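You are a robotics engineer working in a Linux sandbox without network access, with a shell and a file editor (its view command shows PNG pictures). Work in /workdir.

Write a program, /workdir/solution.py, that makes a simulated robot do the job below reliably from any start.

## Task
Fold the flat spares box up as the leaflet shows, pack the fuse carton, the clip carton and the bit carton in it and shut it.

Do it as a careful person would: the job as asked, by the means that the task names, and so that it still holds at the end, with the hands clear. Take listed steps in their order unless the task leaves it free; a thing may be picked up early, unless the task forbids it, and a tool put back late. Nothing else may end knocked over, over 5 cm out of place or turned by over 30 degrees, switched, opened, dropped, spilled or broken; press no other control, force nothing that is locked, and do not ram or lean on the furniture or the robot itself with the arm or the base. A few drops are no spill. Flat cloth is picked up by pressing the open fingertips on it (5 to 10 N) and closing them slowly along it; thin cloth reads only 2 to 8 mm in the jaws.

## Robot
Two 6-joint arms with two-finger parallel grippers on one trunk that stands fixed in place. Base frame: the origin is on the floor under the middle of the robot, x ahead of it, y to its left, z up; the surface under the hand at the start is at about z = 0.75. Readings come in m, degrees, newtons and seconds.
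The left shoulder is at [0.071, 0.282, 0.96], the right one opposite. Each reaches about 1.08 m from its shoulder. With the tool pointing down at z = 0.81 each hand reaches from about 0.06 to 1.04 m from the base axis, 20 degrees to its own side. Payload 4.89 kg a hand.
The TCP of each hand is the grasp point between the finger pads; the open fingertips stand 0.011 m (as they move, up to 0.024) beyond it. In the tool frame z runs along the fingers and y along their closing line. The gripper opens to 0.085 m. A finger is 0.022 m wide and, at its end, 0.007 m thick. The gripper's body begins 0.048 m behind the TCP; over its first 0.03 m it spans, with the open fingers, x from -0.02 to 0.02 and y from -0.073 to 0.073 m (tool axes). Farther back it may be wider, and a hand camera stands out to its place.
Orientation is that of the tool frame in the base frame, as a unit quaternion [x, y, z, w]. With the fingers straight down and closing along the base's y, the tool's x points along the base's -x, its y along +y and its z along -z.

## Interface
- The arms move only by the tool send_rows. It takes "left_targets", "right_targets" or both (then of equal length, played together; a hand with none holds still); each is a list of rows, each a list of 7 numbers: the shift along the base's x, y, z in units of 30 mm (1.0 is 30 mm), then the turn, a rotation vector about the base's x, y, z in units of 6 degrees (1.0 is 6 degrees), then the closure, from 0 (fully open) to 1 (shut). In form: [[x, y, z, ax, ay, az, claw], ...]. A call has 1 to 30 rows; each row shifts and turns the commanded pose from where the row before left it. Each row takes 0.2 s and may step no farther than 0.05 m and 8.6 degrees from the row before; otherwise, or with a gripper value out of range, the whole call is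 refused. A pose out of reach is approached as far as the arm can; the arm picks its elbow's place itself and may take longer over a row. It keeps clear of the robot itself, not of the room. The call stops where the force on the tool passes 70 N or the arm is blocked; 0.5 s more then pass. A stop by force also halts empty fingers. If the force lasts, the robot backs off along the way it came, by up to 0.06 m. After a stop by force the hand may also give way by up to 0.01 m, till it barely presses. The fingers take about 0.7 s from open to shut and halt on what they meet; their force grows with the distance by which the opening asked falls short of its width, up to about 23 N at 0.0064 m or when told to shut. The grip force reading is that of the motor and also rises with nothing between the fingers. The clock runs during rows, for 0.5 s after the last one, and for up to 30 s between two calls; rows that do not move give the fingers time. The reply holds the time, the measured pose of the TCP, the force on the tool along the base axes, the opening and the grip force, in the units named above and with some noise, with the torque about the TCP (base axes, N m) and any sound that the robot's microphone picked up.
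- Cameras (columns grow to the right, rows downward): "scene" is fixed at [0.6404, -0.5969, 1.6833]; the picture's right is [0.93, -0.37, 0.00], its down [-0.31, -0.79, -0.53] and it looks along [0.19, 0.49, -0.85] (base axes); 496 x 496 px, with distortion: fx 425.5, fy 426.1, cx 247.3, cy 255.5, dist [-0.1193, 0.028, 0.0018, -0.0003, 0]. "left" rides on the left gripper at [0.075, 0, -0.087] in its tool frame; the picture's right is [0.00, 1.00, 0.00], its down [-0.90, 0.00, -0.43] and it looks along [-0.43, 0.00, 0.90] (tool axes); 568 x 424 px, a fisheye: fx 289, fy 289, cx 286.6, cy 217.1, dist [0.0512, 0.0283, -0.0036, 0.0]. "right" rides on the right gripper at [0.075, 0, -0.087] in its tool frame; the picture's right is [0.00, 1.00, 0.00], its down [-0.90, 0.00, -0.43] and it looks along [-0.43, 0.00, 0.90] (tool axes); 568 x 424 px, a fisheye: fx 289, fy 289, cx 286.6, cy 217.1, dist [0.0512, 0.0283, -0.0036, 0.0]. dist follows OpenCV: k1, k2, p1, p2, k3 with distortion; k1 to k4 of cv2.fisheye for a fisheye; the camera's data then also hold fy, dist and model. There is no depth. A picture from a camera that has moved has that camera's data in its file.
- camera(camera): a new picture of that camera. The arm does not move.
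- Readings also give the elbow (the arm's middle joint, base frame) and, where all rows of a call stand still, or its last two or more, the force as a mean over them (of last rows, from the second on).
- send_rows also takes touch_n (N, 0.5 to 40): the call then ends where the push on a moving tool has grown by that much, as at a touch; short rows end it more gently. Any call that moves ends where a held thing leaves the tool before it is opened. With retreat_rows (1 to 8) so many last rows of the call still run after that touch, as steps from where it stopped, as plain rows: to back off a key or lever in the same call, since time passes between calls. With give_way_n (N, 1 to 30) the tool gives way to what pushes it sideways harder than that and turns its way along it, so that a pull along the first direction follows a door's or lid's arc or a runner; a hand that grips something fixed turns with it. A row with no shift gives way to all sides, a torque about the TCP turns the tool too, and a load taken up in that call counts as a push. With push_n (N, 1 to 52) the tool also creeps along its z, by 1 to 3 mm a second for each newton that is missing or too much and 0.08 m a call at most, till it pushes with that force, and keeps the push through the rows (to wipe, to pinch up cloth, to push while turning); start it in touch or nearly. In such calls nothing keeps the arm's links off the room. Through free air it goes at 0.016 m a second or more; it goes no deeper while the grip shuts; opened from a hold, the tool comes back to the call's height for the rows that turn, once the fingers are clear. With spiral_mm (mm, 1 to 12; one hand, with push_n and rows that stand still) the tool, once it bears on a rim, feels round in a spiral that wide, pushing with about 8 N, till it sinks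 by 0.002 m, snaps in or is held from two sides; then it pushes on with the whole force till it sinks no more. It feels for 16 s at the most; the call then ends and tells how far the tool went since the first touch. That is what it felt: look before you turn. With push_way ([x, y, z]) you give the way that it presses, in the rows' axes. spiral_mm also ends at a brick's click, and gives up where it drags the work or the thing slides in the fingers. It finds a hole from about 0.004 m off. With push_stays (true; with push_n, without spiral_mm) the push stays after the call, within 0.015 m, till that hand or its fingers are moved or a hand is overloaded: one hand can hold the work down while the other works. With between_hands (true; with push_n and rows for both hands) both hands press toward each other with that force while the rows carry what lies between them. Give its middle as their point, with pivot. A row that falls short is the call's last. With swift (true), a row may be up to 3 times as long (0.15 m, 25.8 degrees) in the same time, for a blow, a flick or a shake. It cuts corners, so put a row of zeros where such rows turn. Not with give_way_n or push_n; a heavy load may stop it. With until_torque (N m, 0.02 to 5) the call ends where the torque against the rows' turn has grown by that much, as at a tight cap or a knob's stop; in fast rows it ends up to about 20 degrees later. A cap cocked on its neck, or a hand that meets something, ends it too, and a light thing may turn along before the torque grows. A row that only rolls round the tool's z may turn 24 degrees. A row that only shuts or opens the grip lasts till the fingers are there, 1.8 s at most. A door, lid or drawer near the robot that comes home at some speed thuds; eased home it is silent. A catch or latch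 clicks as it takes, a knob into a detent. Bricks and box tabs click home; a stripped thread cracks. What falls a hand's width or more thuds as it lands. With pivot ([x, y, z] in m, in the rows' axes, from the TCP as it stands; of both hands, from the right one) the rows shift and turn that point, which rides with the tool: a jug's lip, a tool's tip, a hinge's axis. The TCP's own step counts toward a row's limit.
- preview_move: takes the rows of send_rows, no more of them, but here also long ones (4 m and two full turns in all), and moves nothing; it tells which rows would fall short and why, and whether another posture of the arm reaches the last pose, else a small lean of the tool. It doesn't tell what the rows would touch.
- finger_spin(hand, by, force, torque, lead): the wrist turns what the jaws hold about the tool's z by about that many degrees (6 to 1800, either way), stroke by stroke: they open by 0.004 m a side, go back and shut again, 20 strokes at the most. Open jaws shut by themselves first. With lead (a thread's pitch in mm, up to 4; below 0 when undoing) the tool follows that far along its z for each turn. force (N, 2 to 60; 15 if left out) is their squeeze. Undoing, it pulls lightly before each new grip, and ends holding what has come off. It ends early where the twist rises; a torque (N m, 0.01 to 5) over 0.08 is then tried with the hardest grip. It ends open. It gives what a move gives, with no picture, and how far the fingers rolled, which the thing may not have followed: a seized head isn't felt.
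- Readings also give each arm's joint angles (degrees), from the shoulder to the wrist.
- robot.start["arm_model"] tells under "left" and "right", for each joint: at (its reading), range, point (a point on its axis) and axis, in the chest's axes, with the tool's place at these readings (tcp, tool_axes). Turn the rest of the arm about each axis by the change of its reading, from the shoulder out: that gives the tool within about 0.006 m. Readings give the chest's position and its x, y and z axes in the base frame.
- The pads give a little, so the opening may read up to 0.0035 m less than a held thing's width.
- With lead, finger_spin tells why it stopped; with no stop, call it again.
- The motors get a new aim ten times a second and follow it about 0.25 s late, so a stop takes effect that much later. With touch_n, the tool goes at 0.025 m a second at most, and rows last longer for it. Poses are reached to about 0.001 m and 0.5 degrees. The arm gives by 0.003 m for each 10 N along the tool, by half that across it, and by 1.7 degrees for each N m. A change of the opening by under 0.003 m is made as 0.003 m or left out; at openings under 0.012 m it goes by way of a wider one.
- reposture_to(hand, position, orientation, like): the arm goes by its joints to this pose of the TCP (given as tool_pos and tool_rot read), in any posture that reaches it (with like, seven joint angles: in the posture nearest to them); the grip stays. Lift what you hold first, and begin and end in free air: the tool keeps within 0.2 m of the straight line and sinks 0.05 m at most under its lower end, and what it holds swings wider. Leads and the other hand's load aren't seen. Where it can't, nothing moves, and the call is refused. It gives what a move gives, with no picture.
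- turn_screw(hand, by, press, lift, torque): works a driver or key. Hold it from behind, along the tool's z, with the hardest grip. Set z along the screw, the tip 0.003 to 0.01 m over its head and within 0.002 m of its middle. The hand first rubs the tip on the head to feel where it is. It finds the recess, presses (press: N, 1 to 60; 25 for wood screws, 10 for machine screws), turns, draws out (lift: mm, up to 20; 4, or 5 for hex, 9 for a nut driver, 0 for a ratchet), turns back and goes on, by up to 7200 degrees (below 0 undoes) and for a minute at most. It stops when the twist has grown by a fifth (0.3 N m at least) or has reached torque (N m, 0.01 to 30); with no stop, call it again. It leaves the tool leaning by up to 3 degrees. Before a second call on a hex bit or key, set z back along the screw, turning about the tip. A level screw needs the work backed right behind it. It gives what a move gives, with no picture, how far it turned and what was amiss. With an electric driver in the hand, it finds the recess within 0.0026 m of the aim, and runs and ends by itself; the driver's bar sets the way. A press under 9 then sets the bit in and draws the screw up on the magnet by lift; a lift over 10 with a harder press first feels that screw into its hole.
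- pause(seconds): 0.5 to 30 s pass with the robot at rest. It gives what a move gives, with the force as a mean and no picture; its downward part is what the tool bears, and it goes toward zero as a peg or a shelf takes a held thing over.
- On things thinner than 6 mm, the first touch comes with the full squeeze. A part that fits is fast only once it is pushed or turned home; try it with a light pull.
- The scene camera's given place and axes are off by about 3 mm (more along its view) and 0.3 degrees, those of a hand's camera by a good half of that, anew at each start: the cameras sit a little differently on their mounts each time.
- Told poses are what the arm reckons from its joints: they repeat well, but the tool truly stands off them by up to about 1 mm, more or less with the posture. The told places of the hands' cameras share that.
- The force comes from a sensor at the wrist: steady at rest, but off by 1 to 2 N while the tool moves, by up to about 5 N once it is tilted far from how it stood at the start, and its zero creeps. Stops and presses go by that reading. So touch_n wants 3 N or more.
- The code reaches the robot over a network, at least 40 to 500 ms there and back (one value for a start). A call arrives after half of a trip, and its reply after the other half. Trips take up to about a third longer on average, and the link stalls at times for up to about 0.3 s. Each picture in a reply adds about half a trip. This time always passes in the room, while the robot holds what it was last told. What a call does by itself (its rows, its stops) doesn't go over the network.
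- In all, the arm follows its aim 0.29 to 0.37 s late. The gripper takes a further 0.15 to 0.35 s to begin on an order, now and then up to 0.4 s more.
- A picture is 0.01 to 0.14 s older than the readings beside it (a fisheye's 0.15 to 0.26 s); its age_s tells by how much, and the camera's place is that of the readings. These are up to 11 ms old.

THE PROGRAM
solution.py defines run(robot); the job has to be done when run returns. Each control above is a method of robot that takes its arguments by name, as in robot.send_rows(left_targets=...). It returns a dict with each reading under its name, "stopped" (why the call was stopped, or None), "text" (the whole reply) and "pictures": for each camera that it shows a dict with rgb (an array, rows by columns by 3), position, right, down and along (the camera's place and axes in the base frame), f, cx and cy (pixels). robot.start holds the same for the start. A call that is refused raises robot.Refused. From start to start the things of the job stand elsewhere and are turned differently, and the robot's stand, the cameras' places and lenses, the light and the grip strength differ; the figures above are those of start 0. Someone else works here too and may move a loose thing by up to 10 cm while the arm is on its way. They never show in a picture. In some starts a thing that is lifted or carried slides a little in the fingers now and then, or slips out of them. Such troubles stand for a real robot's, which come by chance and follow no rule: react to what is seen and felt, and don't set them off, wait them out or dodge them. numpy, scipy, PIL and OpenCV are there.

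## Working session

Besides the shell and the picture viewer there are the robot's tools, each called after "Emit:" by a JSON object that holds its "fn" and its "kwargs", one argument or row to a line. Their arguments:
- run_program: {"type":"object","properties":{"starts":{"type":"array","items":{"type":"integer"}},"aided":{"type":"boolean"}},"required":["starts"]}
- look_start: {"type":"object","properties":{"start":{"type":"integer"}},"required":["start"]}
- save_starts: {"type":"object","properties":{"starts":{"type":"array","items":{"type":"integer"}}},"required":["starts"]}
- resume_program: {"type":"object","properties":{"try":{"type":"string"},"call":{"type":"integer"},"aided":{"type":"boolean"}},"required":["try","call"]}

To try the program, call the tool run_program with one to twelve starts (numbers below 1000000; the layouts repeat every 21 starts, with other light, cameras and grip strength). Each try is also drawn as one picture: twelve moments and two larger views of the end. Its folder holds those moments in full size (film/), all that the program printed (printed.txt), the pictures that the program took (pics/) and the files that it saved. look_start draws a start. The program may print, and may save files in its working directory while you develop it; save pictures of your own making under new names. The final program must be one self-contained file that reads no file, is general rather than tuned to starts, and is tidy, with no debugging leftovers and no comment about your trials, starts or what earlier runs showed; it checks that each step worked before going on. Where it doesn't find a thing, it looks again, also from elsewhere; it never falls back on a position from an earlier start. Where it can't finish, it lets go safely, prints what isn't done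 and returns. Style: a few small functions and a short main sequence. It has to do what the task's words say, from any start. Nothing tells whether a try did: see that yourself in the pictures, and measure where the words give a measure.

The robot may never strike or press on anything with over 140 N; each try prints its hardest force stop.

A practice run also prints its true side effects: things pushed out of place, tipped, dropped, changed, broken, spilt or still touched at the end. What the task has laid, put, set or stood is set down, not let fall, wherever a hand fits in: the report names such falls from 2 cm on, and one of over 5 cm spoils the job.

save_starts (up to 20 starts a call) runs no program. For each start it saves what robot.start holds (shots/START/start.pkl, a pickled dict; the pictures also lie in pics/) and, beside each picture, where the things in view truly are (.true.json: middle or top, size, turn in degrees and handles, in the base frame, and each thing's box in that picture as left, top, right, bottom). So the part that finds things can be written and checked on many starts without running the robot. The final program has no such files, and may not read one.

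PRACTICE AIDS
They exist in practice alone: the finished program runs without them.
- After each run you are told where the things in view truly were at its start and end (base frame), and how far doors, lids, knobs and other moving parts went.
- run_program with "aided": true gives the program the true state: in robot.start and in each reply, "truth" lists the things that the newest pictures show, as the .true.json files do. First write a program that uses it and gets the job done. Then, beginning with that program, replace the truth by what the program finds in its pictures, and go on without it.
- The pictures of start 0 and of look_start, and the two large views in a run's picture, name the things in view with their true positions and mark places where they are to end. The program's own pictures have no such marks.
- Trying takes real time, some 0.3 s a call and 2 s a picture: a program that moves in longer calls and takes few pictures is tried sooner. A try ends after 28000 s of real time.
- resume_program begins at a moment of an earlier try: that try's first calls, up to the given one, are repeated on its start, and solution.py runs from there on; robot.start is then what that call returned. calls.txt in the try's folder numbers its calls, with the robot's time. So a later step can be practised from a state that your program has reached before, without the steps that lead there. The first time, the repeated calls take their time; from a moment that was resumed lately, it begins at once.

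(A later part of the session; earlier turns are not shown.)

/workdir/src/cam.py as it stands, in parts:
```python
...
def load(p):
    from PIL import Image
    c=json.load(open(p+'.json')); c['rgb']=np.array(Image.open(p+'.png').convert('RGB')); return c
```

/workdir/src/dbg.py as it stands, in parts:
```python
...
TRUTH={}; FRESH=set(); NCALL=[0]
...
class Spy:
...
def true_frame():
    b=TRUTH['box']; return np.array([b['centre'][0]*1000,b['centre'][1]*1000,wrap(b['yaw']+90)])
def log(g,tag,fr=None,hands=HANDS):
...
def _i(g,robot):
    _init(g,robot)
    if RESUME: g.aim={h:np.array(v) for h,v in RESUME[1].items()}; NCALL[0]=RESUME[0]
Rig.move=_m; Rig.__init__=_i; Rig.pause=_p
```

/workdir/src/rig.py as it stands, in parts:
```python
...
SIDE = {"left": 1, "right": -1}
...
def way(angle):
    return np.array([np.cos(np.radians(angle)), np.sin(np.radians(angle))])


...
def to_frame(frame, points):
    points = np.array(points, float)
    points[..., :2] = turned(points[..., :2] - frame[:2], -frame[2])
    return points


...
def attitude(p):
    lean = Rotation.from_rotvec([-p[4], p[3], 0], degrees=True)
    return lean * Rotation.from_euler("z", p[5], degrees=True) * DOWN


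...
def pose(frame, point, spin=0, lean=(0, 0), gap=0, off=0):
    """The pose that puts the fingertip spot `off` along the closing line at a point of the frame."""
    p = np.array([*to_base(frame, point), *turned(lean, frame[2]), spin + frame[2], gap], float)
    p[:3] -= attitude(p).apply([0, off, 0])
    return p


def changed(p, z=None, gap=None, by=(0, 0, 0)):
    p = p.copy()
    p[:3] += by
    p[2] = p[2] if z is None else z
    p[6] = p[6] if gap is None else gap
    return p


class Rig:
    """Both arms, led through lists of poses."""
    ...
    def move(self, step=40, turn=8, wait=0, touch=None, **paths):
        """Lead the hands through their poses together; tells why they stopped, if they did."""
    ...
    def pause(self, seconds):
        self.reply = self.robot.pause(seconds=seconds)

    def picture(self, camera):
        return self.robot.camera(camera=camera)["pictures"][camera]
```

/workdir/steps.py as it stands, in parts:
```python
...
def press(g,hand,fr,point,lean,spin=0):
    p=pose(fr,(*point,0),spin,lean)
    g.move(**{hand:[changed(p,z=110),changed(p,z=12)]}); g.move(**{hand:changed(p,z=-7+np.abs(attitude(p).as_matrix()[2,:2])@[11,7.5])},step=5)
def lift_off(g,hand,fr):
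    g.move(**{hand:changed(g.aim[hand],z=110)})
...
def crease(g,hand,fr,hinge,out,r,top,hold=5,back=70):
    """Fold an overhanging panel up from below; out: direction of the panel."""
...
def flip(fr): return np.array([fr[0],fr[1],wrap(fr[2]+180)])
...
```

```bash
cd /workdir; ls runs | tail -8; for r in 024_start2 025_start2; do echo == $r; ls runs/$r runs/$r/film; cat runs/$r/printed.txt | tail -40; done; cat shots/2/pics/*scene*.true.json | head -80
```

```text
018_start2
019_start2
020_start2
021_start2
022_start2
023_start2
024_start2
025_start2
== 024_start2
runs/024_start2:
aims.json
calls.txt
film
film.png
pics
printed.txt
solution.py

runs/024_start2/film:
00_184s.png
01_193s.png
02_217s.png
03_228s.png
04_242s.png
05_270s.png
06_288s.png
07_304s.png
08_322s.png
09_340s.png
10_358s.png
11_359s.png
  5 a45       l[-231.9   19.4  134.7]g0 f[0.9 0.2 0.7] r[ 54.2 -39.9  20.6]g0 f[ 4.9 -0.2 46.2] box(1,0,10,h-180,t7) L=90 R=90 lf=90 lb=80 F=90 T=95 I=84 lid=27 lw=94 rw=96 fl=96
  6 a90       l[-93.2  19.1 193.3]g0 f[ 1.  -0.1  1.2] r[ 53.7 -39.9  20.5]g0 f[ 3.  -0.6 46.6] box(1,1,11,h179,t7) L=90 R=90 lf=90 lb=80 F=90 T=95 I=84 lid=85 lw=94 rw=96 fl=96
  7 a115      l[-31.6  19.3 181.7]g0 f[ 0.  -1.3  3.3] r[ 53.2 -39.8  20.9]g0 f[ 0.7 -0.6 46.8] box(1,1,10,h179,t6) L=90 R=90 lf=90 lb=139 F=89 T=95 I=84 lid=93 lw=104 rw=104 fl=96
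  8 let go    l[-30.4  18.9 180.4]g0 f[ 1.7 -0.3  1.2] box(87,-11,1,h170,t0) L=90 R=90 lf=90 lb=80 rb=80 B=6 lid=43 lw=94 rw=96 fl=96
  9 a130      l[  1.8  19.2 161.2]g0 f[ 0.7 -0.4  1. ] box(87,-11,1,h170,t0) L=90 R=90 lf=90 lb=80 rb=80 B=6 lid=43 lw=94 rw=96 fl=96
 10 a145      l[ 26.8  19.4 134.9]g0 f[ 0.7 -0.3  0.7] box(87,-11,1,h170,t0) L=90 R=90 lb=80 rb=80 T=95 I=84 B=6 lid=43 lw=94 rw=96 fl=96
 11 a160      l[ 44.2  19.3 102.2]g0 f[ 0.2 -0.1  0.2] box(87,-11,1,h170,t0) L=90 R=90 lb=80 rb=80 F=89 T=95 I=84 B=6 lid=43 lw=94 rw=96 fl=96
 12 a170      l[52.  19.4 77.7]g0 f[ 0.1  0.4 -0.5] box(87,-11,1,h170,t0) L=90 R=90 lf=90 lb=80 rb=80 F=89 T=95 I=84 B=6 lid=43 lw=94 rw=96
 13 a180      l[62.  18.9 52.2]g0 f[ 0.1  0.4 -0.3] box(87,-11,1,h170,t0) L=90 R=90 lf=90 lb=80 rb=80 F=89 T=95 I=84 B=6 lid=43 lw=94 rw=96
 14 push      l[62.1 19.3 48.2]g0 f[0.5 0.1 0. ] box(87,-11,1,h170,t0) L=90 R=90 lf=90 lb=80 rb=80 F=89 T=95 I=84 B=6 lid=43 lw=94 rw=96
 16 off       l[ 62.1  19.3 150.5]g0 f[-0.1  0.4 -0.5] box(87,-11,1,h170,t0) L=90 R=90 lb=80 rb=80 F=89 T=95 I=84 B=6 lid=43 rw=96 fl=96
 18 later     box(87,-11,1,h170,t0) L=90 R=90 lb=80 rb=80 F=89 T=95 I=84 B=6 lid=43 rw=96 fl=96
== 025_start2
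runs/025_start2:
aims.json
calls.txt
film
film.png
pics
printed.txt
solution.py

runs/025_start2/film:
00_300s.png
01_304s.png
02_304s.png
03_323s.png
04_323s.png
05_346s.png
06_346s.png
07_367s.png
08_367s.png
09_380s.png
10_380s.png
11_380s.png
  5 a45       l[-232.    19.5  135.2]g0 f[1.3 0.  0.5] r[36.1 -9.5  5.5]g0 f[-4.2 -1.8 19.7] box(0,0,0,h-180,t0) L=89 R=89 lb=80 rb=80 F=89 T=83 I=96 lid=31 lw=94 rw=96 fl=96
   !6 left hand out of reach, approached as far as the arm can: row 6 (row 6: the arm would meet the other arm; short by 0.009 m and 0.0 degrees)
  6 a90       l[-200.8   19.4  160.8]g0 f[ 1.3 -0.3  0.3] r[36.1 -9.5  5.5]g0 f[-4.  -2.  19.8] box(0,0,0,h-180,t0) L=89 R=89 lb=81 rb=81 F=89 T=83 I=96 lid=43 lw=94 rw=96 fl=96
   !7 left hand out of reach, approached as far as the arm can: row 1 (row 1: the arm would meet the other arm; short by 0.01 m and 0.0 degrees)
  7 a115      l[-201.    19.3  160.9]g0 f[ 1.1 -0.3  0.6] r[36.2 -9.5  5.5]g0 f[-3.9 -1.6 19.8] box(0,0,0,h-180,t0) L=89 R=89 lb=81 rb=81 F=89 T=83 I=96 lid=42 lw=94 rw=96 fl=96
   !8 right hand out of reach, approached as far as the arm can: row 4 (row 4: the arm would meet the other arm; short by 0.027 m and 0.0 degrees)
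  8 let go    l[-200.3   19.3  160.6]g0 f[ 1.5 -0.4  1. ] box(48,-1,16,h179,t10) L=89 R=89 lb=80 rb=80 F=89 T=83 I=96 B=12 lid=23 rw=96 fl=96
   !9 left hand out of reach, approached as far as the arm can: row 1 (row 1: the arm would meet the other arm; short by 0.008 m and 0.0 degrees)
  9 a130      l[-200.3   19.3  160.6]g0 f[ 1.6 -0.5  0.6] box(48,-1,16,h179,t10) L=89 R=89 lb=80 rb=80 F=89 T=83 I=96 B=12 lid=23 rw=96 fl=96
   !10 left hand out of reach, approached as far as the arm can: row 1 (row 1: the arm would meet the other arm; short by 0.008 m and 1.0 degrees)
 10 a145      l[-200.3   19.3  160.6]g0 f[ 1.7 -0.4  1.1] box(48,-1,16,h179,t10) L=89 R=89 lb=80 rb=80 F=89 T=83 I=96 B=12 lid=23 rw=96 fl=96
   !11 left hand out of reach, approached as far as the arm can: row 1 (row 1: the arm would meet the other arm; short by 0.008 m and 1.0 degrees)
 11 a160      l[-200.3   19.3  160.6]g0 f[ 1.7 -0.3  0.8] box(49,-1,16,h179,t10) L=89 R=89 lb=80 rb=80 F=89 T=83 I=96 B=12 lid=23 rw=96 fl=96
   !12 left hand out of reach, approached as far as the arm can: row 1 (row 1: the arm would meet the other arm; short by 0.008 m and 1.0 degrees)
 12 a170      l[-200.3   19.3  160.6]g0 f[ 1.6 -0.3  0.9] box(49,-1,16,h179,t10) L=89 R=89 lb=80 rb=80 F=89 T=83 I=96 B=12 lid=23 rw=96 fl=96
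   !13 left hand out of reach, approached as far as the arm can: row 1 (row 1: the arm would meet the other arm; short by 0.008 m and 1.0 degrees)
 13 a180      l[-200.3   19.3  160.6]g0 f[ 1.5 -0.4  0.9] box(49,-1,16,h179,t10) L=89 R=89 lb=80 rb=80 F=89 T=83 I=96 B=12 lid=23 rw=96 fl=96
 19 push      l[-200.3   19.3  160.6]g0 f[ 1.6 -0.4  0.8] box(49,-1,16,h179,t10) L=89 R=89 lb=80 rb=80 F=90 T=83 I=96 B=12 lid=23 rw=96 fl=96
   !21 left hand out of reach, approached as far as the arm can: row 1 (row 1: the arm would meet the other arm; short by 0.009 m and 0.0 degrees)
 21 off       l[-200.3   19.3  160.6]g0 f[ 1.4 -0.2  0.9] box(49,-1,16,h179,t10) L=89 R=89 lb=80 rb=80 F=90 T=83 I=96 B=12 lid=23 rw=96 fl=96
 23 later     box(49,-1,16,h179,t10) L=89 R=89 lb=80 rb=80 F=90 T=83 I=96 B=12 lid=23 rw=96 fl=96
{"time_s": 0.0, "things": [{"name": "flat spares box", "centre": [0.739, -0.137, 0.751], "size": [0.173, 0.173, 0.003], "yaw": -1.0, "tilt": 0, "foot_top_z": [0.75, 0.753], "box": [191, 229, 250, 268]}, {"name": "fuse carton", "centre": [0.627, 0.305, 0.769], "size": [0.06, 0.044, 0.02], "yaw": -98.0, "tilt": 0, "foot_top_z": [0.759, 0.779], "box": [280, 337, 302, 364]}, {"name": "flat spares box inside", "top": [0.739, -0.135, 0.753], "size": [0.146, 0.136], "yaw": -1.0}, {"name": "clip carton", "centre": [0.709, 0.298, 0.769], "size": [0.075, 0.046, 0.021], "yaw": -94.0, "tilt": 0, "foot_top_z": [0.759, 0.78], "box": [245, 337, 269, 370]}, {"name": "bit carton", "centre": [0.79, 0.292, 0.768], "size": [0.07, 0.04, 0.019], "yaw": -90.0, "tilt": 0, "foot_top_z": [0.759, 0.778], "box": [211, 342, 233, 374]}, {"name": "flat spares box left side", "centre": [0.628, -0.134, 0.751], "moves": "turns", "axis": [0.02, 1.0, 0.0], "pivot": [0.653, -0.135, 0.751], "now": 0.0, "shut_open":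 [90.0, 0.0], "box": [242, 228, 266, 261]}, {"name": "flat spares box left front ear", "centre": [0.626, -0.247, 0.751], "handles": [[0.635, -0.27, 0.751]], "moves": "turns", "axis": [-1.0, 0.02, 0.0], "pivot": [0.626, -0.217, 0.751], "now": -0.0, "shut_open": [90.0, 0.0], "box": [240, 219, 255, 229]}, {"name": "flat spares box left back ear", "centre": [0.631, -0.024, 0.751], "handles": [[0.641, -0.003, 0.751]], "moves": "turns", "axis": [1.0, -0.02, 0.0], "pivot": [0.629, -0.051, 0.751], "now": 0.0, "shut_open": [90.0, 0.0], "box": [251, 258, 268, 273]}, {"name": "spares board", "centre": [0.709, 0.298, 0.754], "size": [0.1, 0.25, 0.009], "yaw": -94.0, "tilt": 0, "foot_top_z": [0.75, 0.759], "box": [203, 334, 313, 381]}, {"name": "flat spares box front wall", "centre": [0.737, -0.248, 0.751], "moves": "turns", "axis": [-1.0, 0.02, 0.0], "pivot": [0.737, -0.223, 0.751], "now": -0.0, "shut_open": [90.0, 0.0], "box": [190, 220, 242, 233]}, {"name": "flat spares box wall top", "centre": [0.736, -0.276, 0.751], "moves": "turns", "axis": [-1.0, 0.02, 0.0], "pivot": [0.736, -0.272, 0.751], "now": -0.0, "shut_open": [90.0, 0.0], "box": [191, 219, 238, 225]}, {"name": "flat spares box back wall", "centre": [0.742, -0.026, 0.751], "moves": "turns", "axis": [1.0, -0.02, 0.0], "pivot": [0.741, -0.05, 0.751], "now": -0.0, "shut_open": [90.0, 0.0], "box": [195, 261, 253, 280]}, {"name": "flat spares box inner wall", "centre": [0.735, -0.303, 0.751], "handles": [[0.735, -0.319, 0.751]], "moves": "turns", "axis": [-1.0, 0.02, 0.0], "pivot": [0.736, -0.279, 0.751], "now": -0.0, "shut_open": [90.0, 0.0], "box": [191, 212, 238, 224]}, {"name": "flat spares box left lid wing", "centre": [0.643, 0.086, 0.751], "handles": [[0.629, 0.097, 0.751]], "moves": "turns", "axis": [0.02, 1.0, 0.0],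 "pivot": [0.662, 0.082, 0.751], "now": 0.0, "shut_open": [90.0, 0.0], "box": [252, 273, 276, 311]}, {"name": "flat spares box lid flap", "centre": [0.746, 0.182, 0.751], "handles": [[0.747, 0.195, 0.751]], "moves": "turns", "axis": [1.0, -0.02, 0.0], "pivot": [0.746, 0.162, 0.751], "now": 0.0, "shut_open": [90.0, 0.0], "box": [203, 313, 261, 333]}, {"name": "steel parts dish", "centre": [0.68, 0.64, 0.762], "size": [0.105, 0.102, 0.024], "yaw": -90.0, "tilt": 0, "foot_top_z": [0.75, 0.774], "box": [282, 474, 347, 527]}]}
```

```bash
cd /workdir; cat > mk.py <<'E'
#!/usr/bin/env python3
import sys,json,os,py_compile
res=None
if len(sys.argv)>2:
    aims=json.load(open(f'runs/{sys.argv[1]}/aims.json')).get(sys.argv[2]) if len(sys.argv)<4 else None
    res=(int(sys.argv[2]),aims); print('aims' if aims else 'no aims')
parts=open('parts.txt').read().split()
open('solution.py','w').write(''.join(open(p).read()+(f'\nRESUME={res}\n' if p.endswith('dbg.py') else '') for p in parts))
py_compile.compile('solution.py',doraise=True)
E
sed -i 's/    if RESUME: g.aim={h:np.array(v) for h,v in RESUME\[1\].items()}; NCALL\[0\]=RESUME\[0\]/    if RESUME: NCALL[0]=RESUME[0]\n    if RESUME and RESUME[1]: g.aim={h:np.array(v) for h,v in RESUME[1].items()}/' src/dbg.py; tail -5 src/dbg.py
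sed -n '/^def run/,$p' runs/022_start2/solution.py; sed -n '/^def run/,$p' runs/023_start2/solution.py; tail -5 runs/023_start2/calls.txt | cut -c1-200
```

```text
def _i(g,robot):
    _init(g,robot)
    if RESUME: NCALL[0]=RESUME[0]
    if RESUME and RESUME[1]: g.aim={h:np.array(v) for h,v in RESUME[1].items()}
Rig.move=_m; Rig.__init__=_i; Rig.pause=_p
def run(robot):
    g=Rig(Spy(robot)); g.picture('scene'); fr=true_frame(); edge=500
    g.move(right=changed(g.aim['right'],by=(0,0,-8)),step=4)
    p=pose(fr,(-82,35,70),-90); g.move(left=[changed(p,z=110),p],wait=3)
    for z in (52,49,46):
        g.move(left=changed(p,z=z),step=2,wait=2); log(g,f'top{z}',fr)
    g.move(left=changed(p,z=110)); g.move(left=park(g,'left',fr)); lift_off(g,'right',fr); log(g,'top',fr,[])
    g.picture('scene'); fr=true_frame()
    grip=lambda f,z,gap: pose(f,(50,86.5,z),180,gap=gap)
    g.move(left=changed(g.aim['left'],by=(0,100,30)))
    g.move(right=[grip(fr,110,24),grip(fr,22,24)]); g.move(right=grip(fr,22,0),wait=4); log(g,'grip',fr,['right'])
    path=[np.array([np.interp(t,[0,.45,1],[fr[0],edge+50,edge+225]),fr[1],fr[2]+t*(-180-fr[2])]) for t in np.linspace(0,1,37)]
    g.move(right=[grip(f,24,0) for f in path]); fr=path[-1]; log(g,'turned',fr,['right'])
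    g.move(right=grip(fr,22,24),wait=4); g.move(right=grip(fr,120,24)); g.move(right=grip(fr,120,0),wait=3)
    g.picture('scene'); fr=flip(true_frame())
    press(g,'right',fr,(-205,-15),(0,-20),90)
    crease(g,'left',fr,(-255,82),90,30,170)
    crease(g,'left',fr,(-298.8,35),180,30,170)
    g.move(left=pose(fr,(-205,230,130))); lift_off(g,'right',fr); g.move(right=pose(fr,(-205,-230,130)))
    g.picture('scene'); fr=flip(true_frame())
    press(g,'left',fr,(-205,15),(0,20),-90)
    crease(g,'right',fr,(-255,-82),-90,30,170)
    lift_off(g,'left',fr); g.move(left=pose(fr,(-205,230,130)),right=pose(fr,(-205,-230,130))); g.picture('scene'); log(g,'end',fr)
def run(robot):
    g=Rig(Spy(robot)); g.picture('scene'); fr=true_frame(); edge=500
    g.aim['right'][2]-=8
    p=pose(fr,(-82,35,70),-90); g.move(left=[changed(p,z=110),p],wait=3)
    for z in (52,49,46):
        g.move(left=changed(p,z=z),step=2,wait=2); log(g,f'top{z}',fr)
    g.move(left=changed(p,z=110)); g.move(left=park(g,'left',fr)); lift_off(g,'right',fr); log(g,'top',fr,[])
    g.picture('scene'); fr=true_frame()
    grip=lambda f,z,gap: pose(f,(50,86.5,z),180,gap=gap)
    g.move(left=changed(g.aim['left'],by=(0,100,30)))
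    g.move(right=[grip(fr,110,24),grip(fr,22,24)]); g.move(right=grip(fr,22,0),wait=4); log(g,'grip',fr,['right'])
    path=[np.array([np.interp(t,[0,.45,1],[fr[0],edge+50,edge+225]),fr[1],fr[2]+t*(-180-fr[2])]) for t in np.linspace(0,1,37)]
    g.move(right=[grip(f,24,0) for f in path]); fr=path[-1]; log(g,'turned',fr,['right'])
    g.move(right=grip(fr,22,24),wait=4); g.move(right=grip(fr,120,24)); g.move(right=grip(fr,120,0),wait=3)
    g.picture('scene'); fr=flip(true_frame())
    press(g,'right',fr,(-205,-15),(0,-20),90)
    crease(g,'left',fr,(-255,82),90,30,170)
    crease(g,'left',fr,(-298.8,35),180,30,170)
    g.move(left=pose(fr,(-205,230,130))); lift_off(g,'right',fr); g.move(right=pose(fr,(-205,-230,130)))
    g.picture('scene'); fr=flip(true_frame())
    press(g,'left',fr,(-205,15),(0,20),-90)
    crease(g,'right',fr,(-255,-82),-90,30,170)
    lift_off(g,'left',fr); g.move(left=pose(fr,(-205,230,130)),right=pose(fr,(-205,-230,130))); g.picture('scene'); log(g,'end',fr)
101 294.1 s pause
102 298.0 s send_rows
103 299.6 s send_rows
104 304.1 s send_rows
105 304.3 s camera
```

View /workdir/runs/025_start2/film/02_304s.png

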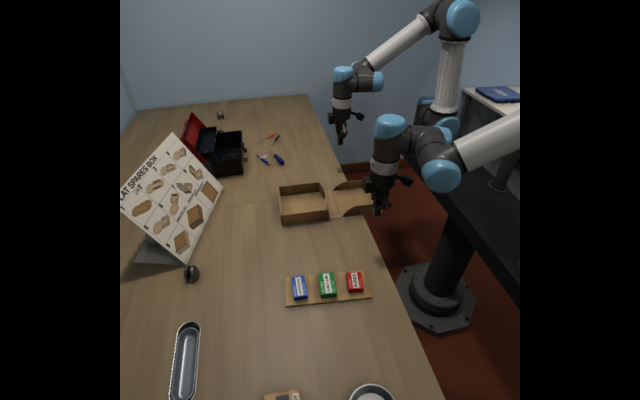

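```bash
cd /workdir; cat >> steps.py <<'E'
def recrease(g,hand,fr,top=165):
    s=SIDE[hand]; e=-1
    def at(a,z=20,r=40):
        c,n=way(a); off=1.4+7.5*abs(n)+11*abs(c)
        return pose(fr,(e*(83.2+r*c+off*n),s*(87+off*c-r*n),z),-90*s)
    g.move(**{hand:[at(55,110),at(55)]})
    g.move(**{hand:[at(a) for a in (*range(70,top,10),top)]},step=10); g.pause(5); log(g,'ear held',fr,[hand])
    g.move(**{hand:[at(a) for a in (150,135,120,105,90,70)]+[at(70,110)]}); log(g,'ear rest',fr,[])
def true_carton(name):
    t=TRUTH[name+' carton']; return np.array([t['centre'][0]*1000,t['centre'][1]*1000,(t['yaw']+180)%180-180]),np.array(t['size'])*1000
def pack(g,fr,name,spot):
    c,size=true_carton(name); w=size[1]
    # carton frame x = long axis; jaws close along y
    g.move(left=[pose(c,(0,0,110),gap=w+18),pose(c,(0,0,12),gap=w+18)],wait=1)
    g.move(left=pose(c,(0,0,12),gap=w-8),wait=5); log(g,'grasp',fr,['left'])
    g.move(left=[pose(c,(0,0,110),gap=w-8),pose(fr,(*spot[:2],110),spot[2],gap=w-8),pose(fr,(*spot[:2],20),spot[2],gap=w-8)])
    g.move(left=pose(fr,(*spot[:2],0),spot[2],gap=w-8),touch=4); log(g,'set',fr,['left'])
    g.move(left=changed(g.aim['left'],gap=w+10),wait=4); g.move(left=changed(g.aim['left'],z=120))
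    t=TRUTH[name+' carton']; print(name,to_frame(fr,np.array(t['centre'])*1000),t['yaw'])
E
cat > exp.py <<'E'

def run(robot):
    g=Rig(Spy(robot)); g.picture('scene'); fr=flip(true_frame()); edge=500
    press(g,'left',fr,(-205,15),(0,20),-90); recrease(g,'right',fr)
    g.move(right=pose(fr,(-205,-230,130))); lift_off(g,'left',fr); g.move(left=pose(fr,(-205,230,130)))
    press(g,'right',fr,(-205,-15),(0,-20),90); recrease(g,'left',fr)
    g.move(left=pose(fr,(-50,300,150))); lift_off(g,'right',fr)
    grip=lambda f,z,gap: pose(f,(55,-86.5,z),180,gap=gap)
    g.move(right=[grip(fr,110,24),grip(fr,22,24)]); g.move(right=grip(fr,22,0),wait=4); log(g,'grip',fr,['right'])
    fr=np.array([edge+115,-60,0.]); g.move(right=grip(fr,23,0),step=20); log(g,'pulled',fr,['right'])
    g.move(right=grip(fr,22,24),wait=4); g.move(right=[grip(fr,120,24),changed(grip(fr,150,24),by=(0,-170,0))]); g.picture('scene'); log(g,'free',fr,[])
    pack(g,fr,'fuse',(-20,-36,-90)); pack(g,fr,'bit',(-20,36,-90)); pack(g,fr,'clip',(45,0,-90))
    g.move(left=pose(fr,(-200,230,150),-90)); g.picture('scene'); log(g,'end',fr)
E
./mk.py 023_start2 104 x
```

```text
no aims
```

Emit:
{"fn": "resume_program", "kwargs": {
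  "try": "023_start2",
  "call": 104,
  "aided": true
}}

```text
start 2: the program ran to its end; ended at 421 s after 44 calls; force stops 0; side effects: none; picture: runs/026_start2/film.png
truly, at the start (base frame, m): flat spares box middle [0.739, -0.137, 0.751], turned -1.0 degrees; fuse carton middle [0.627, 0.305, 0.769], turned -98.0 degrees; flat spares box inside top [0.739, -0.135, 0.753], turned -1.0 degrees; clip carton middle [0.709, 0.298, 0.769], turned -94.0 degrees; bit carton middle [0.79, 0.292, 0.768], turned -90.0 degrees; flat spares box left side middle [0.628, -0.134, 0.751], turned to 0.0 degrees (shut 90.0, open 0.0); flat spares box left front ear middle [0.626, -0.247, 0.751], turned to -0.0 degrees (shut 90.0, open 0.0); flat spares box left back ear middle [0.631, -0.024, 0.751], turned to 0.0 degrees (shut 90.0, open 0.0); spares board middle [0.709, 0.298, 0.754], turned -94.0 degrees; flat spares box front wall middle [0.737, -0.248, 0.751], turned to -0.0 degrees (shut 90.0, open 0.0); flat spares box wall top middle [0.736, -0.276, 0.751], turned to -0.0 degrees (shut 90.0, open 0.0); flat spares box back wall middle [0.742, -0.026, 0.751], turned to -0.0 degrees (shut 90.0, open 0.0); flat spares box inner wall middle [0.735, -0.303, 0.751], turned to -0.0 degrees (shut 90.0, open 0.0); flat spares box left lid wing middle [0.643, 0.086, 0.751], turned to 0.0 degrees (shut 90.0, open 0.0); flat spares box lid flap middle [0.746, 0.182, 0.751], turned to 0.0 degrees (shut 90.0, open 0.0); steel parts dish middle [0.68, 0.64, 0.762], turned -90.0 degrees
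truly, at the end (base frame, m): flat spares box middle [0.623, -0.06, 0.752], turned 90.0 degrees; fuse carton middle [0.603, -0.099, 0.763], turned -89.0 degrees; flat spares box inside top [0.622, -0.06, 0.753], turned 90.0 degrees; clip carton middle [0.663, -0.06, 0.764], turned -89.0 degrees; bit carton middle [0.6, -0.024, 0.763], turned -94.0 degrees; flat spares box left side middle [0.623, -0.147, 0.776], turned to 90.3 degrees (shut 90.0, open 0.0); flat spares box right lid wing middle [0.403, 0.021, 0.767], turned to 96.3 degrees (shut 90.0, open 0.0); flat spares box wall top middle [0.707, -0.061, 0.801], turned to 82.8 degrees (shut 90.0, open 0.0); flat spares box left back ear middle [0.544, -0.119, 0.776], turned to 97.9 degrees (shut 90.0, open 0.0); flat spares box inner wall middle [0.703, -0.061, 0.777], turned to 96.3 degrees (shut 90.0, open 0.0); flat spares box front wall middle [0.71, -0.061, 0.776], turned to 89.5 degrees (shut 90.0, open 0.0); flat spares box right back ear middle [0.544, -0.001, 0.776], turned to 97.4 degrees (shut 90.0, open 0.0); big cross-head screwdriver middle [0.795, -0.475, 0.76], turned -72.0 degrees; flat spares box lid middle [0.406, -0.059, 0.748], turned to -1.8 degrees (shut 90.0, open 0.0); flat spares box lid flap middle [0.326, -0.058, 0.765], turned to 96.3 degrees (shut 90.0, open 0.0); flat spares box back wall middle [0.512, -0.06, 0.752], turned to -0.6 degrees (shut 90.0, open 0.0)
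truly, parts that move: flat spares box left side turns from 90 (shut) to 0 (open) degrees: 0 at the start, 0 to 90.4 on the way, 90.3 at the end; flat spares box left front ear turns from 90 (shut) to 0 (open) degrees: -0 at the start, -0 to -0 on the way, -0 at the end; flat spares box left back ear turns from 90 (shut) to 0 (open) degrees: 0 at the start, 0 to 166.6 on the way, 97.9 at the end; flat spares box front wall turns from 90 (shut) to 0 (open) degrees: -0 at the start, -0 to 89.5 on the way, 89.5 at the end; flat spares box wall top turns from 90 (shut) to 0 (open) degrees: -0 at the start, -0 to 82.8 on the way, 82.8 at the end; flat spares box back wall turns from 90 (shut) to 0 (open) degrees: -0 at the start, -1.1 to -0 on the way, -0.6 at the end; flat spares box inner wall turns from 90 (shut) to 0 (open) degrees: -0 at the start, -0 to 96.5 on the way, 96.3 at the end; flat spares box left lid wing turns from 90 (shut) to 0 (open) degrees: 0 at the start, 0 to 94.2 on the way, 94.1 at the end
110 ear held  r[-47.8 -63.8  19.8]g0 f[ 0.   0.5 -0.7] box(0,0,1,h-180,t0) L=90 lb=166 rb=79 F=90 T=83 I=96 lw=94 rw=96 fl=96
111 ear rest  box(0,0,1,h-180,t0) L=90 R=90 lb=98 rb=79 T=83 I=96 lw=94 rw=96 fl=96
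119 ear held  l[-48.4  63.4  19.3]g0 f[-0.1 -0.5 -0.3] box(0,0,1,h-180,t0) R=91 lb=98 rb=166 F=90 T=83 I=96 lw=94 rw=96 fl=96
120 ear rest  box(0,0,1,h-180,t0) L=90 R=91 lb=98 rb=98 T=83 I=96 lw=94 rw=96 fl=96
124 grip      r[ 56.3 -86.5  21.7]g3 f[ 0.5 -0.2  0. ] box(0,0,1,h-180,t0) L=90 R=91 lb=98 rb=98 F=90 T=83 I=96 lw=94
125 pulled    r[ 55.6 -86.3  22.5]g3 f[ 0.7  0.2 -0.5] box(-1,1,1,h-180,t0) L=90 R=91 lb=98 rb=98 F=90 T=83 I=96 lw=94
   !127 right hand out of reach, approached as far as the arm can: row 7 (row 7: joint 6 at its end (1 is at the shoulder); short by 0.036 m and 1.0 degrees)
128 free      box(-1,1,1,h-180,t0) L=90 R=91 lb=98 rb=98 F=90 T=83 I=96
130 grasp     l[ 11.9 364.6  11.1]g44 f[ 0.3  0.2 -0.2] box(-1,1,1,h-180,t0) L=90 R=91 lb=98 rb=98 F=90 T=83 I=96
   !132 stopped in row 1 (left hand): the force on the tool changed by as much as was asked; the commanded pose now lies on the row's line, as far along as the tool got
132 set       l[-19.2 -37.1   5.3]g44 f[0.  0.6 0.6] box(0,0,0,h-180,t0) L=90 R=91 lb=98 rb=98 F=90 T=83 I=96 lw=94 rw=96
fuse [-19. -37. 763.] -90.0
136 grasp     l[175.1 352.6  11.7]g40 f[ 0.4  0.4 -0.2] box(0,0,1,h-180,t0) L=90 R=91 lb=98 rb=98 F=90 T=83 I=96
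   !138 stopped in row 1 (left hand): the force on the tool changed by as much as was asked; the commanded pose now lies on the row's line, as far along as the tool got
138 set       l[-19.3  36.2   5.7]g40 f[0.2 0.2 0.3] box(0,0,0,h-180,t0) L=90 R=91 lb=98 rb=98 F=90 T=83 I=96 lw=94 rw=96
bit [-19.  36. 762.] -90.0
142 grasp     l[ 93.1 357.6  12.4]g46 f[-0.1  0.7 -0.3] box(0,0,0,h-180,t0) L=90 R=91 lb=98 rb=98 F=90 T=83 I=96
   !144 stopped in row 1 (left hand): the force on the tool changed by as much as was asked; the commanded pose now lies on the row's line, as far along as the tool got
144 set       l[45.  -0.6 13.6]g46 f[-0.6 -0.1 -0.1] box(4,0,1,h-180,t0) L=90 R=91 lb=98 rb=97 F=89 T=83 I=96 lid=-2 lw=94 rw=96
clip [ 48.   0. 764.] -89.0
148 end       l[-200.9  230.2  148.1]g0 f[ 0.6  0.1 -0.4] r[  55.7 -186.6  138.2]g24 f[ 0.9  0.2 -0.6] box(8,0,1,h-180,t0) L=90 lb=98 rb=97 F=90 T=83 I=96 lid=-2 rw=96 fl=96
```

```bash
cd /workdir; cat >> steps.py <<'E'
def lid_pose(fr,a,y=50):
    c,n=way(a); lean=float(np.interp(a,[110,165],[45,0]))
    d=float(np.interp(a,[50,90,130],[148,100,135]))
    r,z=(d+49,1.4) if a<=90 else (d,50.4)
    p=pose(fr,(-86.6-r*c-1.4*n,y,z+r*n-1.4*c),-90,(-lean,0))
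    return changed(p,by=-attitude(p).apply([0,7.5,0])*np.interp(a+lean,[170,180],[1,0]))
E
cat > exp.py <<'E'

def run(robot):
    g=Rig(Spy(robot)); g.picture('scene'); fr=flip(true_frame())
    grip=lambda z,gap: pose(fr,(58,-86.5,z),180,(20,0),gap)
    g.move(right=[grip(110,24),changed(grip(22,24),by=(15,0,45)),grip(24,24)]); g.move(right=grip(24,0),wait=4); g.move(right=grip(20,0),step=2); log(g,'grip',fr,['right'])
    P=lambda a: lid_pose(fr,a)
    under=changed(P(0),by=(0,0,-26)); outside=changed(under,by=(-30,0,8))
    g.move(left=[changed(outside,z=130),outside,outside,under])
    last=-5
    for a in (45,70,90,110,125,135):
        g.move(left=[P(b) for b in range(last+5,a+1,5)],step=10,wait=2); last=a; log(g,f'a{a}',fr)
    g.move(right=grip(22,24),wait=4); g.move(right=[changed(grip(22,24),by=(25,0,50)),changed(grip(22,24),by=(60,-30,90))]); log(g,'let go',fr)
    for a in (145,155,160,165,170,175,180):
        g.move(left=[P(b) for b in range(last+5,a+1,5)],step=8,wait=2); last=a; log(g,f'a{a}',fr,['left'])
    g.move(left=changed(P(180),by=(0,0,-4)),step=2,wait=2); log(g,'push',fr,['left'])
    g.pause(4)
    g.move(left=changed(P(180),z=170),step=10); log(g,'off',fr,['left']); g.pause(5); g.picture('scene'); log(g,'later',fr,[])
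E
./mk.py 026_start2 148 x
```

```text
no aims
```

Emit:
{"fn": "resume_program", "kwargs": {
  "try": "026_start2",
  "call": 148,
  "aided": true
}}

```text
start 2: the program ran to its end; ended at 480 s after 25 calls; force stops 0; side effects: none; picture: runs/027_start2/film.png
truly, at the start (base frame, m): flat spares box middle [0.739, -0.137, 0.751], turned -1.0 degrees; fuse carton middle [0.627, 0.305, 0.769], turned -98.0 degrees; flat spares box inside top [0.739, -0.135, 0.753], turned -1.0 degrees; clip carton middle [0.709, 0.298, 0.769], turned -94.0 degrees; bit carton middle [0.79, 0.292, 0.768], turned -90.0 degrees; flat spares box left side middle [0.628, -0.134, 0.751], turned to 0.0 degrees (shut 90.0, open 0.0); flat spares box left front ear middle [0.626, -0.247, 0.751], turned to -0.0 degrees (shut 90.0, open 0.0); flat spares box left back ear middle [0.631, -0.024, 0.751], turned to 0.0 degrees (shut 90.0, open 0.0); spares board middle [0.709, 0.298, 0.754], turned -94.0 degrees; flat spares box front wall middle [0.737, -0.248, 0.751], turned to -0.0 degrees (shut 90.0, open 0.0); flat spares box wall top middle [0.736, -0.276, 0.751], turned to -0.0 degrees (shut 90.0, open 0.0); flat spares box back wall middle [0.742, -0.026, 0.751], turned to -0.0 degrees (shut 90.0, open 0.0); flat spares box inner wall middle [0.735, -0.303, 0.751], turned to -0.0 degrees (shut 90.0, open 0.0); flat spares box left lid wing middle [0.643, 0.086, 0.751], turned to 0.0 degrees (shut 90.0, open 0.0); flat spares box lid flap middle [0.746, 0.182, 0.751], turned to 0.0 degrees (shut 90.0, open 0.0); steel parts dish middle [0.68, 0.64, 0.762], turned -90.0 degrees
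truly, at the end (base frame, m): flat spares box middle [0.629, -0.059, 0.751], turned 90.0 degrees; fuse carton middle [0.607, -0.098, 0.763], turned -89.0 degrees; flat spares box inside top [0.628, -0.059, 0.753], turned 90.0 degrees; clip carton middle [0.668, -0.059, 0.763], turned -89.0 degrees; bit carton middle [0.605, -0.023, 0.762], turned -94.0 degrees; flat spares box lid flap middle [0.57, -0.059, 0.94], turned to 96.3 degrees (shut 90.0, open 0.0); flat spares box right lid wing middle [0.551, 0.021, 0.867], turned to 96.2 degrees (shut 90.0, open 0.0); flat spares box wall top middle [0.713, -0.06, 0.801], turned to 85.7 degrees (shut 90.0, open 0.0); flat spares box front wall middle [0.716, -0.06, 0.776], turned to 89.4 degrees (shut 90.0, open 0.0); flat spares box inner wall middle [0.709, -0.06, 0.777], turned to 93.4 degrees (shut 90.0, open 0.0); flat spares box left side middle [0.629, -0.146, 0.776], turned to 90.2 degrees (shut 90.0, open 0.0); flat spares box lid middle [0.531, -0.059, 0.868], turned to 53.6 degrees (shut 90.0, open 0.0); flat spares box right side middle [0.63, 0.027, 0.776], turned to 90.7 degrees (shut 90.0, open 0.0); flat spares box left lid wing middle [0.55, -0.14, 0.867], turned to 94.0 degrees (shut 90.0, open 0.0); flat spares box right back ear middle [0.547, 0.0, 0.776], turned to 91.7 degrees (shut 90.0, open 0.0); flat spares box back wall middle [0.527, -0.059, 0.77], turned to 50.4 degrees (shut 90.0, open 0.0)
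truly, parts that move: flat spares box left side turns from 90 (shut) to 0 (open) degrees: 0 at the start, 0 to 90.4 on the way, 90.2 at the end; flat spares box left front ear turns from 90 (shut) to 0 (open) degrees: -0 at the start, -0 to -0 on the way, -0 at the end; flat spares box left back ear turns from 90 (shut) to 0 (open) degrees: 0 at the start, 0 to 166.6 on the way, 97.8 at the end; flat spares box front wall turns from 90 (shut) to 0 (open) degrees: -0 at the start, -0 to 89.5 on the way, 89.4 at the end; flat spares box wall top turns from 90 (shut) to 0 (open) degrees: -0 at the start, -0 to 85.7 on the way, 85.7 at the end; flat spares box back wall turns from 90 (shut) to 0 (open) degrees: -0 at the start, -1.1 to 90.8 on the way, 50.4 at the end; flat spares box inner wall turns from 90 (shut) to 0 (open) degrees: -0 at the start, -0 to 96.5 on the way, 93.4 at the end; flat spares box left lid wing turns from 90 (shut) to 0 (open) degrees: 0 at the start, 0 to 94.2 on the way, 94 at the end
 135.3]g0 f[ 1.5 -0.6  0.2] r[ 58.1 -86.1  23.4]g3 f[-1.6 -1.2  9.2] box(1,0,1,h-180,t0) L=90 R=91 lb=98 F=89 T=86 I=93 B=36 lid=13 lw=94 rw=96 fl=96
155 a70       l[-152.1   50.5  159.5]g0 f[0.6 0.  1.4] r[ 58.4 -86.3  23.1]g3 f[-0.8 -0.8  8.9] box(2,1,0,h-180,t0) L=90 lb=98 rb=97 F=89 T=86 I=93 B=62 lid=10 lw=94 rw=96 fl=96
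156 a90       l[-92.7  50.1 146.4]g0 f[ 0.9 -0.7  1.6] r[ 58.5 -86.3  23.1]g3 f[-0.7 -1.   8.6] box(2,1,0,h-180,t0) L=90 lb=98 rb=97 F=89 T=86 I=93 B=83 lid=8 lw=94 rw=96 fl=96
157 a110      l[-52.7  50.4 157.2]g0 f[ 0.8 -0.3  1.4] r[ 58.5 -86.2  23.1]g3 f[-0.3 -0.6  8.8] box(2,1,1,h179,t0) L=90 lb=98 rb=97 F=89 T=86 I=93 B=91 lid=17 lw=94 rw=96 fl=96
158 a125      l[-18.7  50.3 155.8]g0 f[0.1 0.2 1.1] r[ 58.6 -86.2  23.1]g3 f[-0.3 -0.8  9.3] box(2,1,0,h179,t0) L=90 R=91 lb=98 rb=97 F=89 T=86 I=93 lid=32 lw=94 rw=96 fl=96
159 a135      l[  0.9  50.1 145. ]g0 f[ 0.1 -0.7  1.1] r[ 58.7 -86.2  23.1]g3 f[-0.4 -0.9  9.6] box(2,1,0,h179,t0) L=90 R=91 lb=98 rb=97 F=89 T=86 I=93 lid=42 lw=94 rw=96 fl=96
161 let go    l[  1.2  50.2 144.9]g0 f[0.1 0.4 1.1] r[ 117.9 -116.6  112.3]g24 f[ 0.4 -0.9 -0.7] box(6,1,0,h-180,t0) L=90 R=91 rb=97 F=89 T=86 I=93 B=91 lid=41 lw=94 rw=96 fl=96
162 a145      l[ 16.4  49.9 128.4]g0 f[0.1 0.3 0.9] box(7,1,0,h-180,t0) L=90 R=91 rb=97 F=89 T=86 I=93 B=91 lid=51 lw=94 rw=96 fl=96
163 a155      l[ 28.5  50.  109.3]g0 f[ 0.1 -0.1  0.7] box(7,1,0,h-180,t0) L=90 R=91 rb=97 F=89 T=86 I=93 B=91 lid=62 lw=94 rw=96 fl=96
164 a160      l[32.2 49.7 98.4]g0 f[-0.3 -0.2  0.6] box(7,1,0,h-180,t0) L=90 R=91 rb=97 F=89 T=86 I=93 B=91 lid=67 lw=94 rw=96 fl=96
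165 a165      l[36.6 50.1 88.2]g0 f[0.2 0.5 0.8] box(7,1,0,h-180,t0) L=90 R=91 rb=97 F=89 T=86 I=93 B=91 lid=72 lw=94 rw=96 fl=96
166 a170      l[39.1 49.9 76.5]g0 f[0.  0.7 0.1] box(7,1,0,h-180,t0) L=90 R=91 rb=97 F=89 T=86 I=93 B=91 lid=78 lw=94 rw=96 fl=97
167 a175      l[44.5 50.1 64.8]g0 f[-0.3  0.3  0.3] box(6,1,0,h-180,t0) L=90 R=91 rb=97 F=89 T=86 I=93 B=91 lid=83 lw=94 rw=96 fl=96
168 a180      l[49.4 50.2 53.3]g0 f[0.  0.1 0.5] box(6,1,0,h-180,t0) L=90 R=91 rb=97 F=89 T=86 I=93 B=91 lid=89 lw=94 rw=96 fl=96
169 push      l[49.3 50.1 49.1]g0 f[-0.1  0.4  0.6] box(6,1,0,h-180,t0) L=90 R=91 rb=97 F=89 T=86 I=93 B=91 lid=90 lw=94 rw=96 fl=96
171 off       l[ 49.1  50.6 171.1]g0 f[ 0.1  0.1 -0.5] box(6,1,0,h-180,t0) L=90 R=91 rb=92 F=89 T=86 I=93 B=50 lid=54 lw=94 rw=96 fl=96
173 later     box(6,1,0,h-180,t0) L=90 R=91 rb=92 F=89 T=86 I=93 B=50 lid=54 lw=94 rw=96 fl=96
```

```bash
cd /workdir
sed -n 64,104p runs/023_start2/calls.txt | tr '\n' ';'
```

```text
64 185.0 s send_rows;65 185.2 s camera;66 187.1 s send_rows;67 190.1 s send_rows;68 191.7 s send_rows;69 193.4 s send_rows;70 194.6 s send_rows;71 197.8 s send_rows;72 199.2 s send_rows;73 199.4 s camera;74 200.9 s send_rows;75 205.3 s send_rows;76 207.6 s send_rows;77 214.5 s send_rows;78 216.7 s send_rows;79 218.6 s send_rows;80 220.0 s send_rows;81 222.0 s send_rows;82 222.2 s camera;83 226.5 s send_rows;84 228.1 s send_rows;85 231.3 s send_rows;86 236.5 s send_rows;87 242.2 s pause;88 245.1 s send_rows;89 251.1 s send_rows;90 256.1 s send_rows;91 261.8 s pause;92 264.8 s send_rows;93 269.1 s send_rows;94 270.5 s send_rows;95 274.1 s send_rows;96 274.3 s camera;97 278.6 s send_rows;98 280.2 s send_rows;99 283.4 s send_rows;100 288.4 s send_rows;101 294.1 s pause;102 298.0 s send_rows;103 299.6 s send_rows;104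 304.1 s send_rows;
```

```bash
cd /workdir; sed -i "s/.get(sys.argv\[2\]) if len(sys.argv)<4 else None/.get(sys.argv[-1])/" mk.py
cat > exp.py <<'E'

def run(robot):
    g=Rig(Spy(robot)); g.picture('scene'); fr=flip(true_frame()); edge=500
    crease(g,'left',fr,(-298.8,35),180,30,115,back=50)
    recrease(g,'left',fr,150)
    g.move(left=pose(fr,(-205,230,130))); lift_off(g,'right',fr); g.move(right=pose(fr,(-205,-230,130)))
    press(g,'left',fr,(-205,15),(0,20),-90)
    crease(g,'right',fr,(-255,-82),-90,30,170); recrease(g,'right',fr,150)
    lift_off(g,'left',fr); g.move(left=pose(fr,(-50,300,150))); g.picture('scene'); fr=flip(true_frame())
    grip=lambda f,z,gap: pose(f,(55,-86.5,z),180,gap=gap)
    g.move(right=[grip(fr,110,24),grip(fr,22,24)]); g.move(right=grip(fr,22,0),wait=4); log(g,'grip',fr,['right'])
    fr=np.array([edge+105,-70,-10.]); g.move(right=grip(fr,23,0),step=20); log(g,'pulled',fr,['right'])
    g.move(right=grip(fr,22,24),wait=4); g.move(right=[grip(fr,120,24),pose(fr,(0,-260,150),120)]); g.picture('scene'); log(g,'free',fr,[])
    pack(g,fr,'clip',(-42,0,-90)); pack(g,fr,'fuse',(20,-36,-90)); pack(g,fr,'bit',(20,36,-90))
    g.move(left=pose(fr,(-200,230,150),-90)); g.picture('scene'); log(g,'end',fr)
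E
./mk.py 023_start2 88 24
```

```text
aims
```

Emit:
{"fn": "resume_program", "kwargs": {
  "try": "023_start2",
  "call": 88,
  "aided": true
}}

```text
start 2: the program ran to its end; ended at 393 s after 51 calls; force stops 0; side effects: none; picture: runs/028_start2/film.png
truly, at the start (base frame, m): flat spares box middle [0.739, -0.137, 0.751], turned -1.0 degrees; fuse carton middle [0.627, 0.305, 0.769], turned -98.0 degrees; flat spares box inside top [0.739, -0.135, 0.753], turned -1.0 degrees; clip carton middle [0.709, 0.298, 0.769], turned -94.0 degrees; bit carton middle [0.79, 0.292, 0.768], turned -90.0 degrees; flat spares box left side middle [0.628, -0.134, 0.751], turned to 0.0 degrees (shut 90.0, open 0.0); flat spares box left front ear middle [0.626, -0.247, 0.751], turned to -0.0 degrees (shut 90.0, open 0.0); flat spares box left back ear middle [0.631, -0.024, 0.751], turned to 0.0 degrees (shut 90.0, open 0.0); spares board middle [0.709, 0.298, 0.754], turned -94.0 degrees; flat spares box front wall middle [0.737, -0.248, 0.751], turned to -0.0 degrees (shut 90.0, open 0.0); flat spares box wall top middle [0.736, -0.276, 0.751], turned to -0.0 degrees (shut 90.0, open 0.0); flat spares box back wall middle [0.742, -0.026, 0.751], turned to -0.0 degrees (shut 90.0, open 0.0); flat spares box inner wall middle [0.735, -0.303, 0.751], turned to -0.0 degrees (shut 90.0, open 0.0); flat spares box left lid wing middle [0.643, 0.086, 0.751], turned to 0.0 degrees (shut 90.0, open 0.0); flat spares box lid flap middle [0.746, 0.182, 0.751], turned to 0.0 degrees (shut 90.0, open 0.0); steel parts dish middle [0.68, 0.64, 0.762], turned -90.0 degrees
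truly, at the end (base frame, m): flat spares box middle [0.604, -0.071, 0.751], turned 80.0 degrees; fuse carton middle [0.619, -0.109, 0.763], turned -100.0 degrees; flat spares box inside top [0.603, -0.071, 0.753], turned 80.0 degrees; clip carton middle [0.563, -0.063, 0.763], turned -101.0 degrees; bit carton middle [0.631, -0.038, 0.762], turned -100.0 degrees; flat spares box right lid wing middle [0.401, 0.046, 0.768], turned to 96.3 degrees (shut 90.0, open 0.0); flat spares box left side middle [0.589, -0.156, 0.776], turned to 90.3 degrees (shut 90.0, open 0.0); flat spares box right back ear middle [0.532, 0.001, 0.776], turned to 88.9 degrees (shut 90.0, open 0.0); flat spares box left back ear middle [0.512, -0.115, 0.776], turned to 89.1 degrees (shut 90.0, open 0.0); flat spares box left front ear middle [0.677, -0.142, 0.776], turned to 89.6 degrees (shut 90.0, open 0.0); flat spares box right side middle [0.62, 0.014, 0.776], turned to 90.4 degrees (shut 90.0, open 0.0); flat spares box lid middle [0.391, -0.033, 0.749], turned to -1.5 degrees (shut 90.0, open 0.0); flat spares box wall top middle [0.687, -0.086, 0.801], turned to 82.6 degrees (shut 90.0, open 0.0); flat spares box lid flap middle [0.3, -0.017, 0.764], turned to 61.1 degrees (shut 90.0, open 0.0); flat spares box back wall middle [0.495, -0.052, 0.751], turned to -0.0 degrees (shut 90.0, open 0.0); big cross-head screwdriver middle [0.795, -0.475, 0.76], turned -72.0 degrees
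truly, parts that move: flat spares box left side turns from 90 (shut) to 0 (open) degrees: 0 at the start, 0 to 90.5 on the way, 90.3 at the end; flat spares box left front ear turns from 90 (shut) to 0 (open) degrees: -0 at the start, -0 to 89.8 on the way, 89.6 at the end; flat spares box left back ear turns from 90 (shut) to 0 (open) degrees: 0 at the start, 0 to 150.9 on the way, 89.1 at the end; flat spares box front wall turns from 90 (shut) to 0 (open) degrees: -0 at the start, -0 to 90.3 on the way, 89.5 at the end; flat spares box wall top turns from 90 (shut) to 0 (open) degrees: -0 at the start, -0 to 82.6 on the way, 82.6 at the end; flat spares box back wall turns from 90 (shut) to 0 (open) degrees: -0 at the start, -1.3 to 0.1 on the way, -0 at the end; flat spares box inner wall turns from 90 (shut) to 0 (open) degrees: -0 at the start, -0 to 102.3 on the way, 96.5 at the end; flat spares box left lid wing turns from 90 (shut) to 0 (open) degrees: 0 at the start, 0 to 161.2 on the way, 94.4 at the end
 lf=90 lb=79 rb=79 I=96 rw=96 fl=61
 96 ear held  l[-56.8  54.7  19.7]g0 f[-0.1 -0.5 -0.5] box(0,-1,1,h-180,t0) L=90 R=90 lb=79 rb=150 T=83 I=96 rw=96 fl=61
 97 ear rest  box(0,-1,1,h-180,t0) L=90 R=90 lb=79 rb=89 T=83 I=96 rw=96 fl=61
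105 held      r[-253.7  -61.1    9.4]g0 f[ 1.6 -1.6  3.1] box(1,-1,1,h-180,t0) L=90 R=90 lb=79 rb=89 T=83 I=96 lw=161 rw=96 fl=61
106 rest      box(1,-1,1,h-180,t0) L=90 R=90 lb=79 rb=89 T=83 I=96 lw=94 rw=96 fl=61
109 ear held  r[-55.1 -55.9  20.6]g0 f[ 0.7  0.5 -0.1] box(1,-1,1,h-180,t0) L=90 lf=90 lb=151 rb=89 T=83 I=96 lw=94 rw=96 fl=61
110 ear rest  box(1,-1,1,h-180,t0) L=90 R=90 lf=90 lb=89 rb=89 T=83 lw=94 rw=96 fl=61
115 grip      r[ 56.  -87.9  21.9]g3 f[0.3 0.3 0.1] box(0,-1,1,h179,t0) L=90 R=90 lf=90 lb=89 rb=89 F=90 T=83 I=96 lw=94
116 pulled    r[ 55.7 -88.2  23.2]g3 f[ 0.7  0.1 -0.3] box(-1,-1,2,h-180,t0) L=90 R=90 lf=90 lb=89 rb=89 F=90 T=83 I=96 lw=94
119 free      box(-1,-1,1,h-180,t0) L=90 R=90 lf=90 lb=89 rb=89 F=90 T=83 I=96 lw=94
121 grasp     l[ 37.5 380.5  12.4]g45 f[-0.1  0.1 -0.2] box(-1,-1,1,h-180,t0) L=90 R=90 lf=90 lb=89 F=90 T=83 I=96 lw=94
   !123 stopped in row 1 (left hand): the force on the tool changed by as much as was asked; the commanded pose now lies on the row's line, as far along as the tool got
123 set       l[-42.5  -0.8   6. ]g45 f[0.4 0.4 0.2] box(-1,-1,0,h-180,t0) L=90 R=90 lf=90 lb=89 rb=89 F=90 T=83 I=96 rw=96
clip [-42.6  -0.4 764. ] -100.0
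127 grasp     l[-43.5 373.3  11.8]g44 f[-0.   0.2 -0.4] box(-1,-1,1,h-180,t0) L=90 R=90 lf=90 lb=89 rb=89 F=90 T=83 I=96 lw=94
   !129 stopped in row 1 (left hand): the force on the tool changed by as much as was asked; the commanded pose now lies on the row's line, as far along as the tool got
129 set       l[ 20.1 -35.4   5.8]g44 f[0.2 0.3 0.5] box(-1,-1,0,h-180,t0) L=90 R=90 lf=90 lb=89 rb=89 F=90 T=83 I=96 lw=94
fuse [ 20.6 -36.  763. ] -100.0
133 grasp     l[118.7 388.5  12.4]g40 f[0.2 0.2 2. ] box(-1,-1,0,h-180,t0) L=90 R=90 lf=90 lb=89 F=90 T=83 I=96 lw=94
   !135 stopped in row 1 (left hand): the force on the tool changed by as much as was asked; the commanded pose now lies on the row's line, as far along as the tool got
135 set       l[19.9 35.8  6.3]g40 f[0.6 0.1 0.5] box(-1,-1,0,h-180,t0) L=90 R=90 lf=90 lb=89 rb=89 F=90 T=83 I=96 rw=96
bit [ 20.  36. 762.] -100.0
139 end       l[-200.8  230.5  148.9]g0 f[ 0.9  0.4 -0.2] r[   1.1 -261.   150.4]g0 f[ 0.7  0.2 -0.2] box(-1,-1,0,h-180,t0) L=90 R=90 lf=90 lb=89 rb=89 T=83 rw=96 fl=61
```

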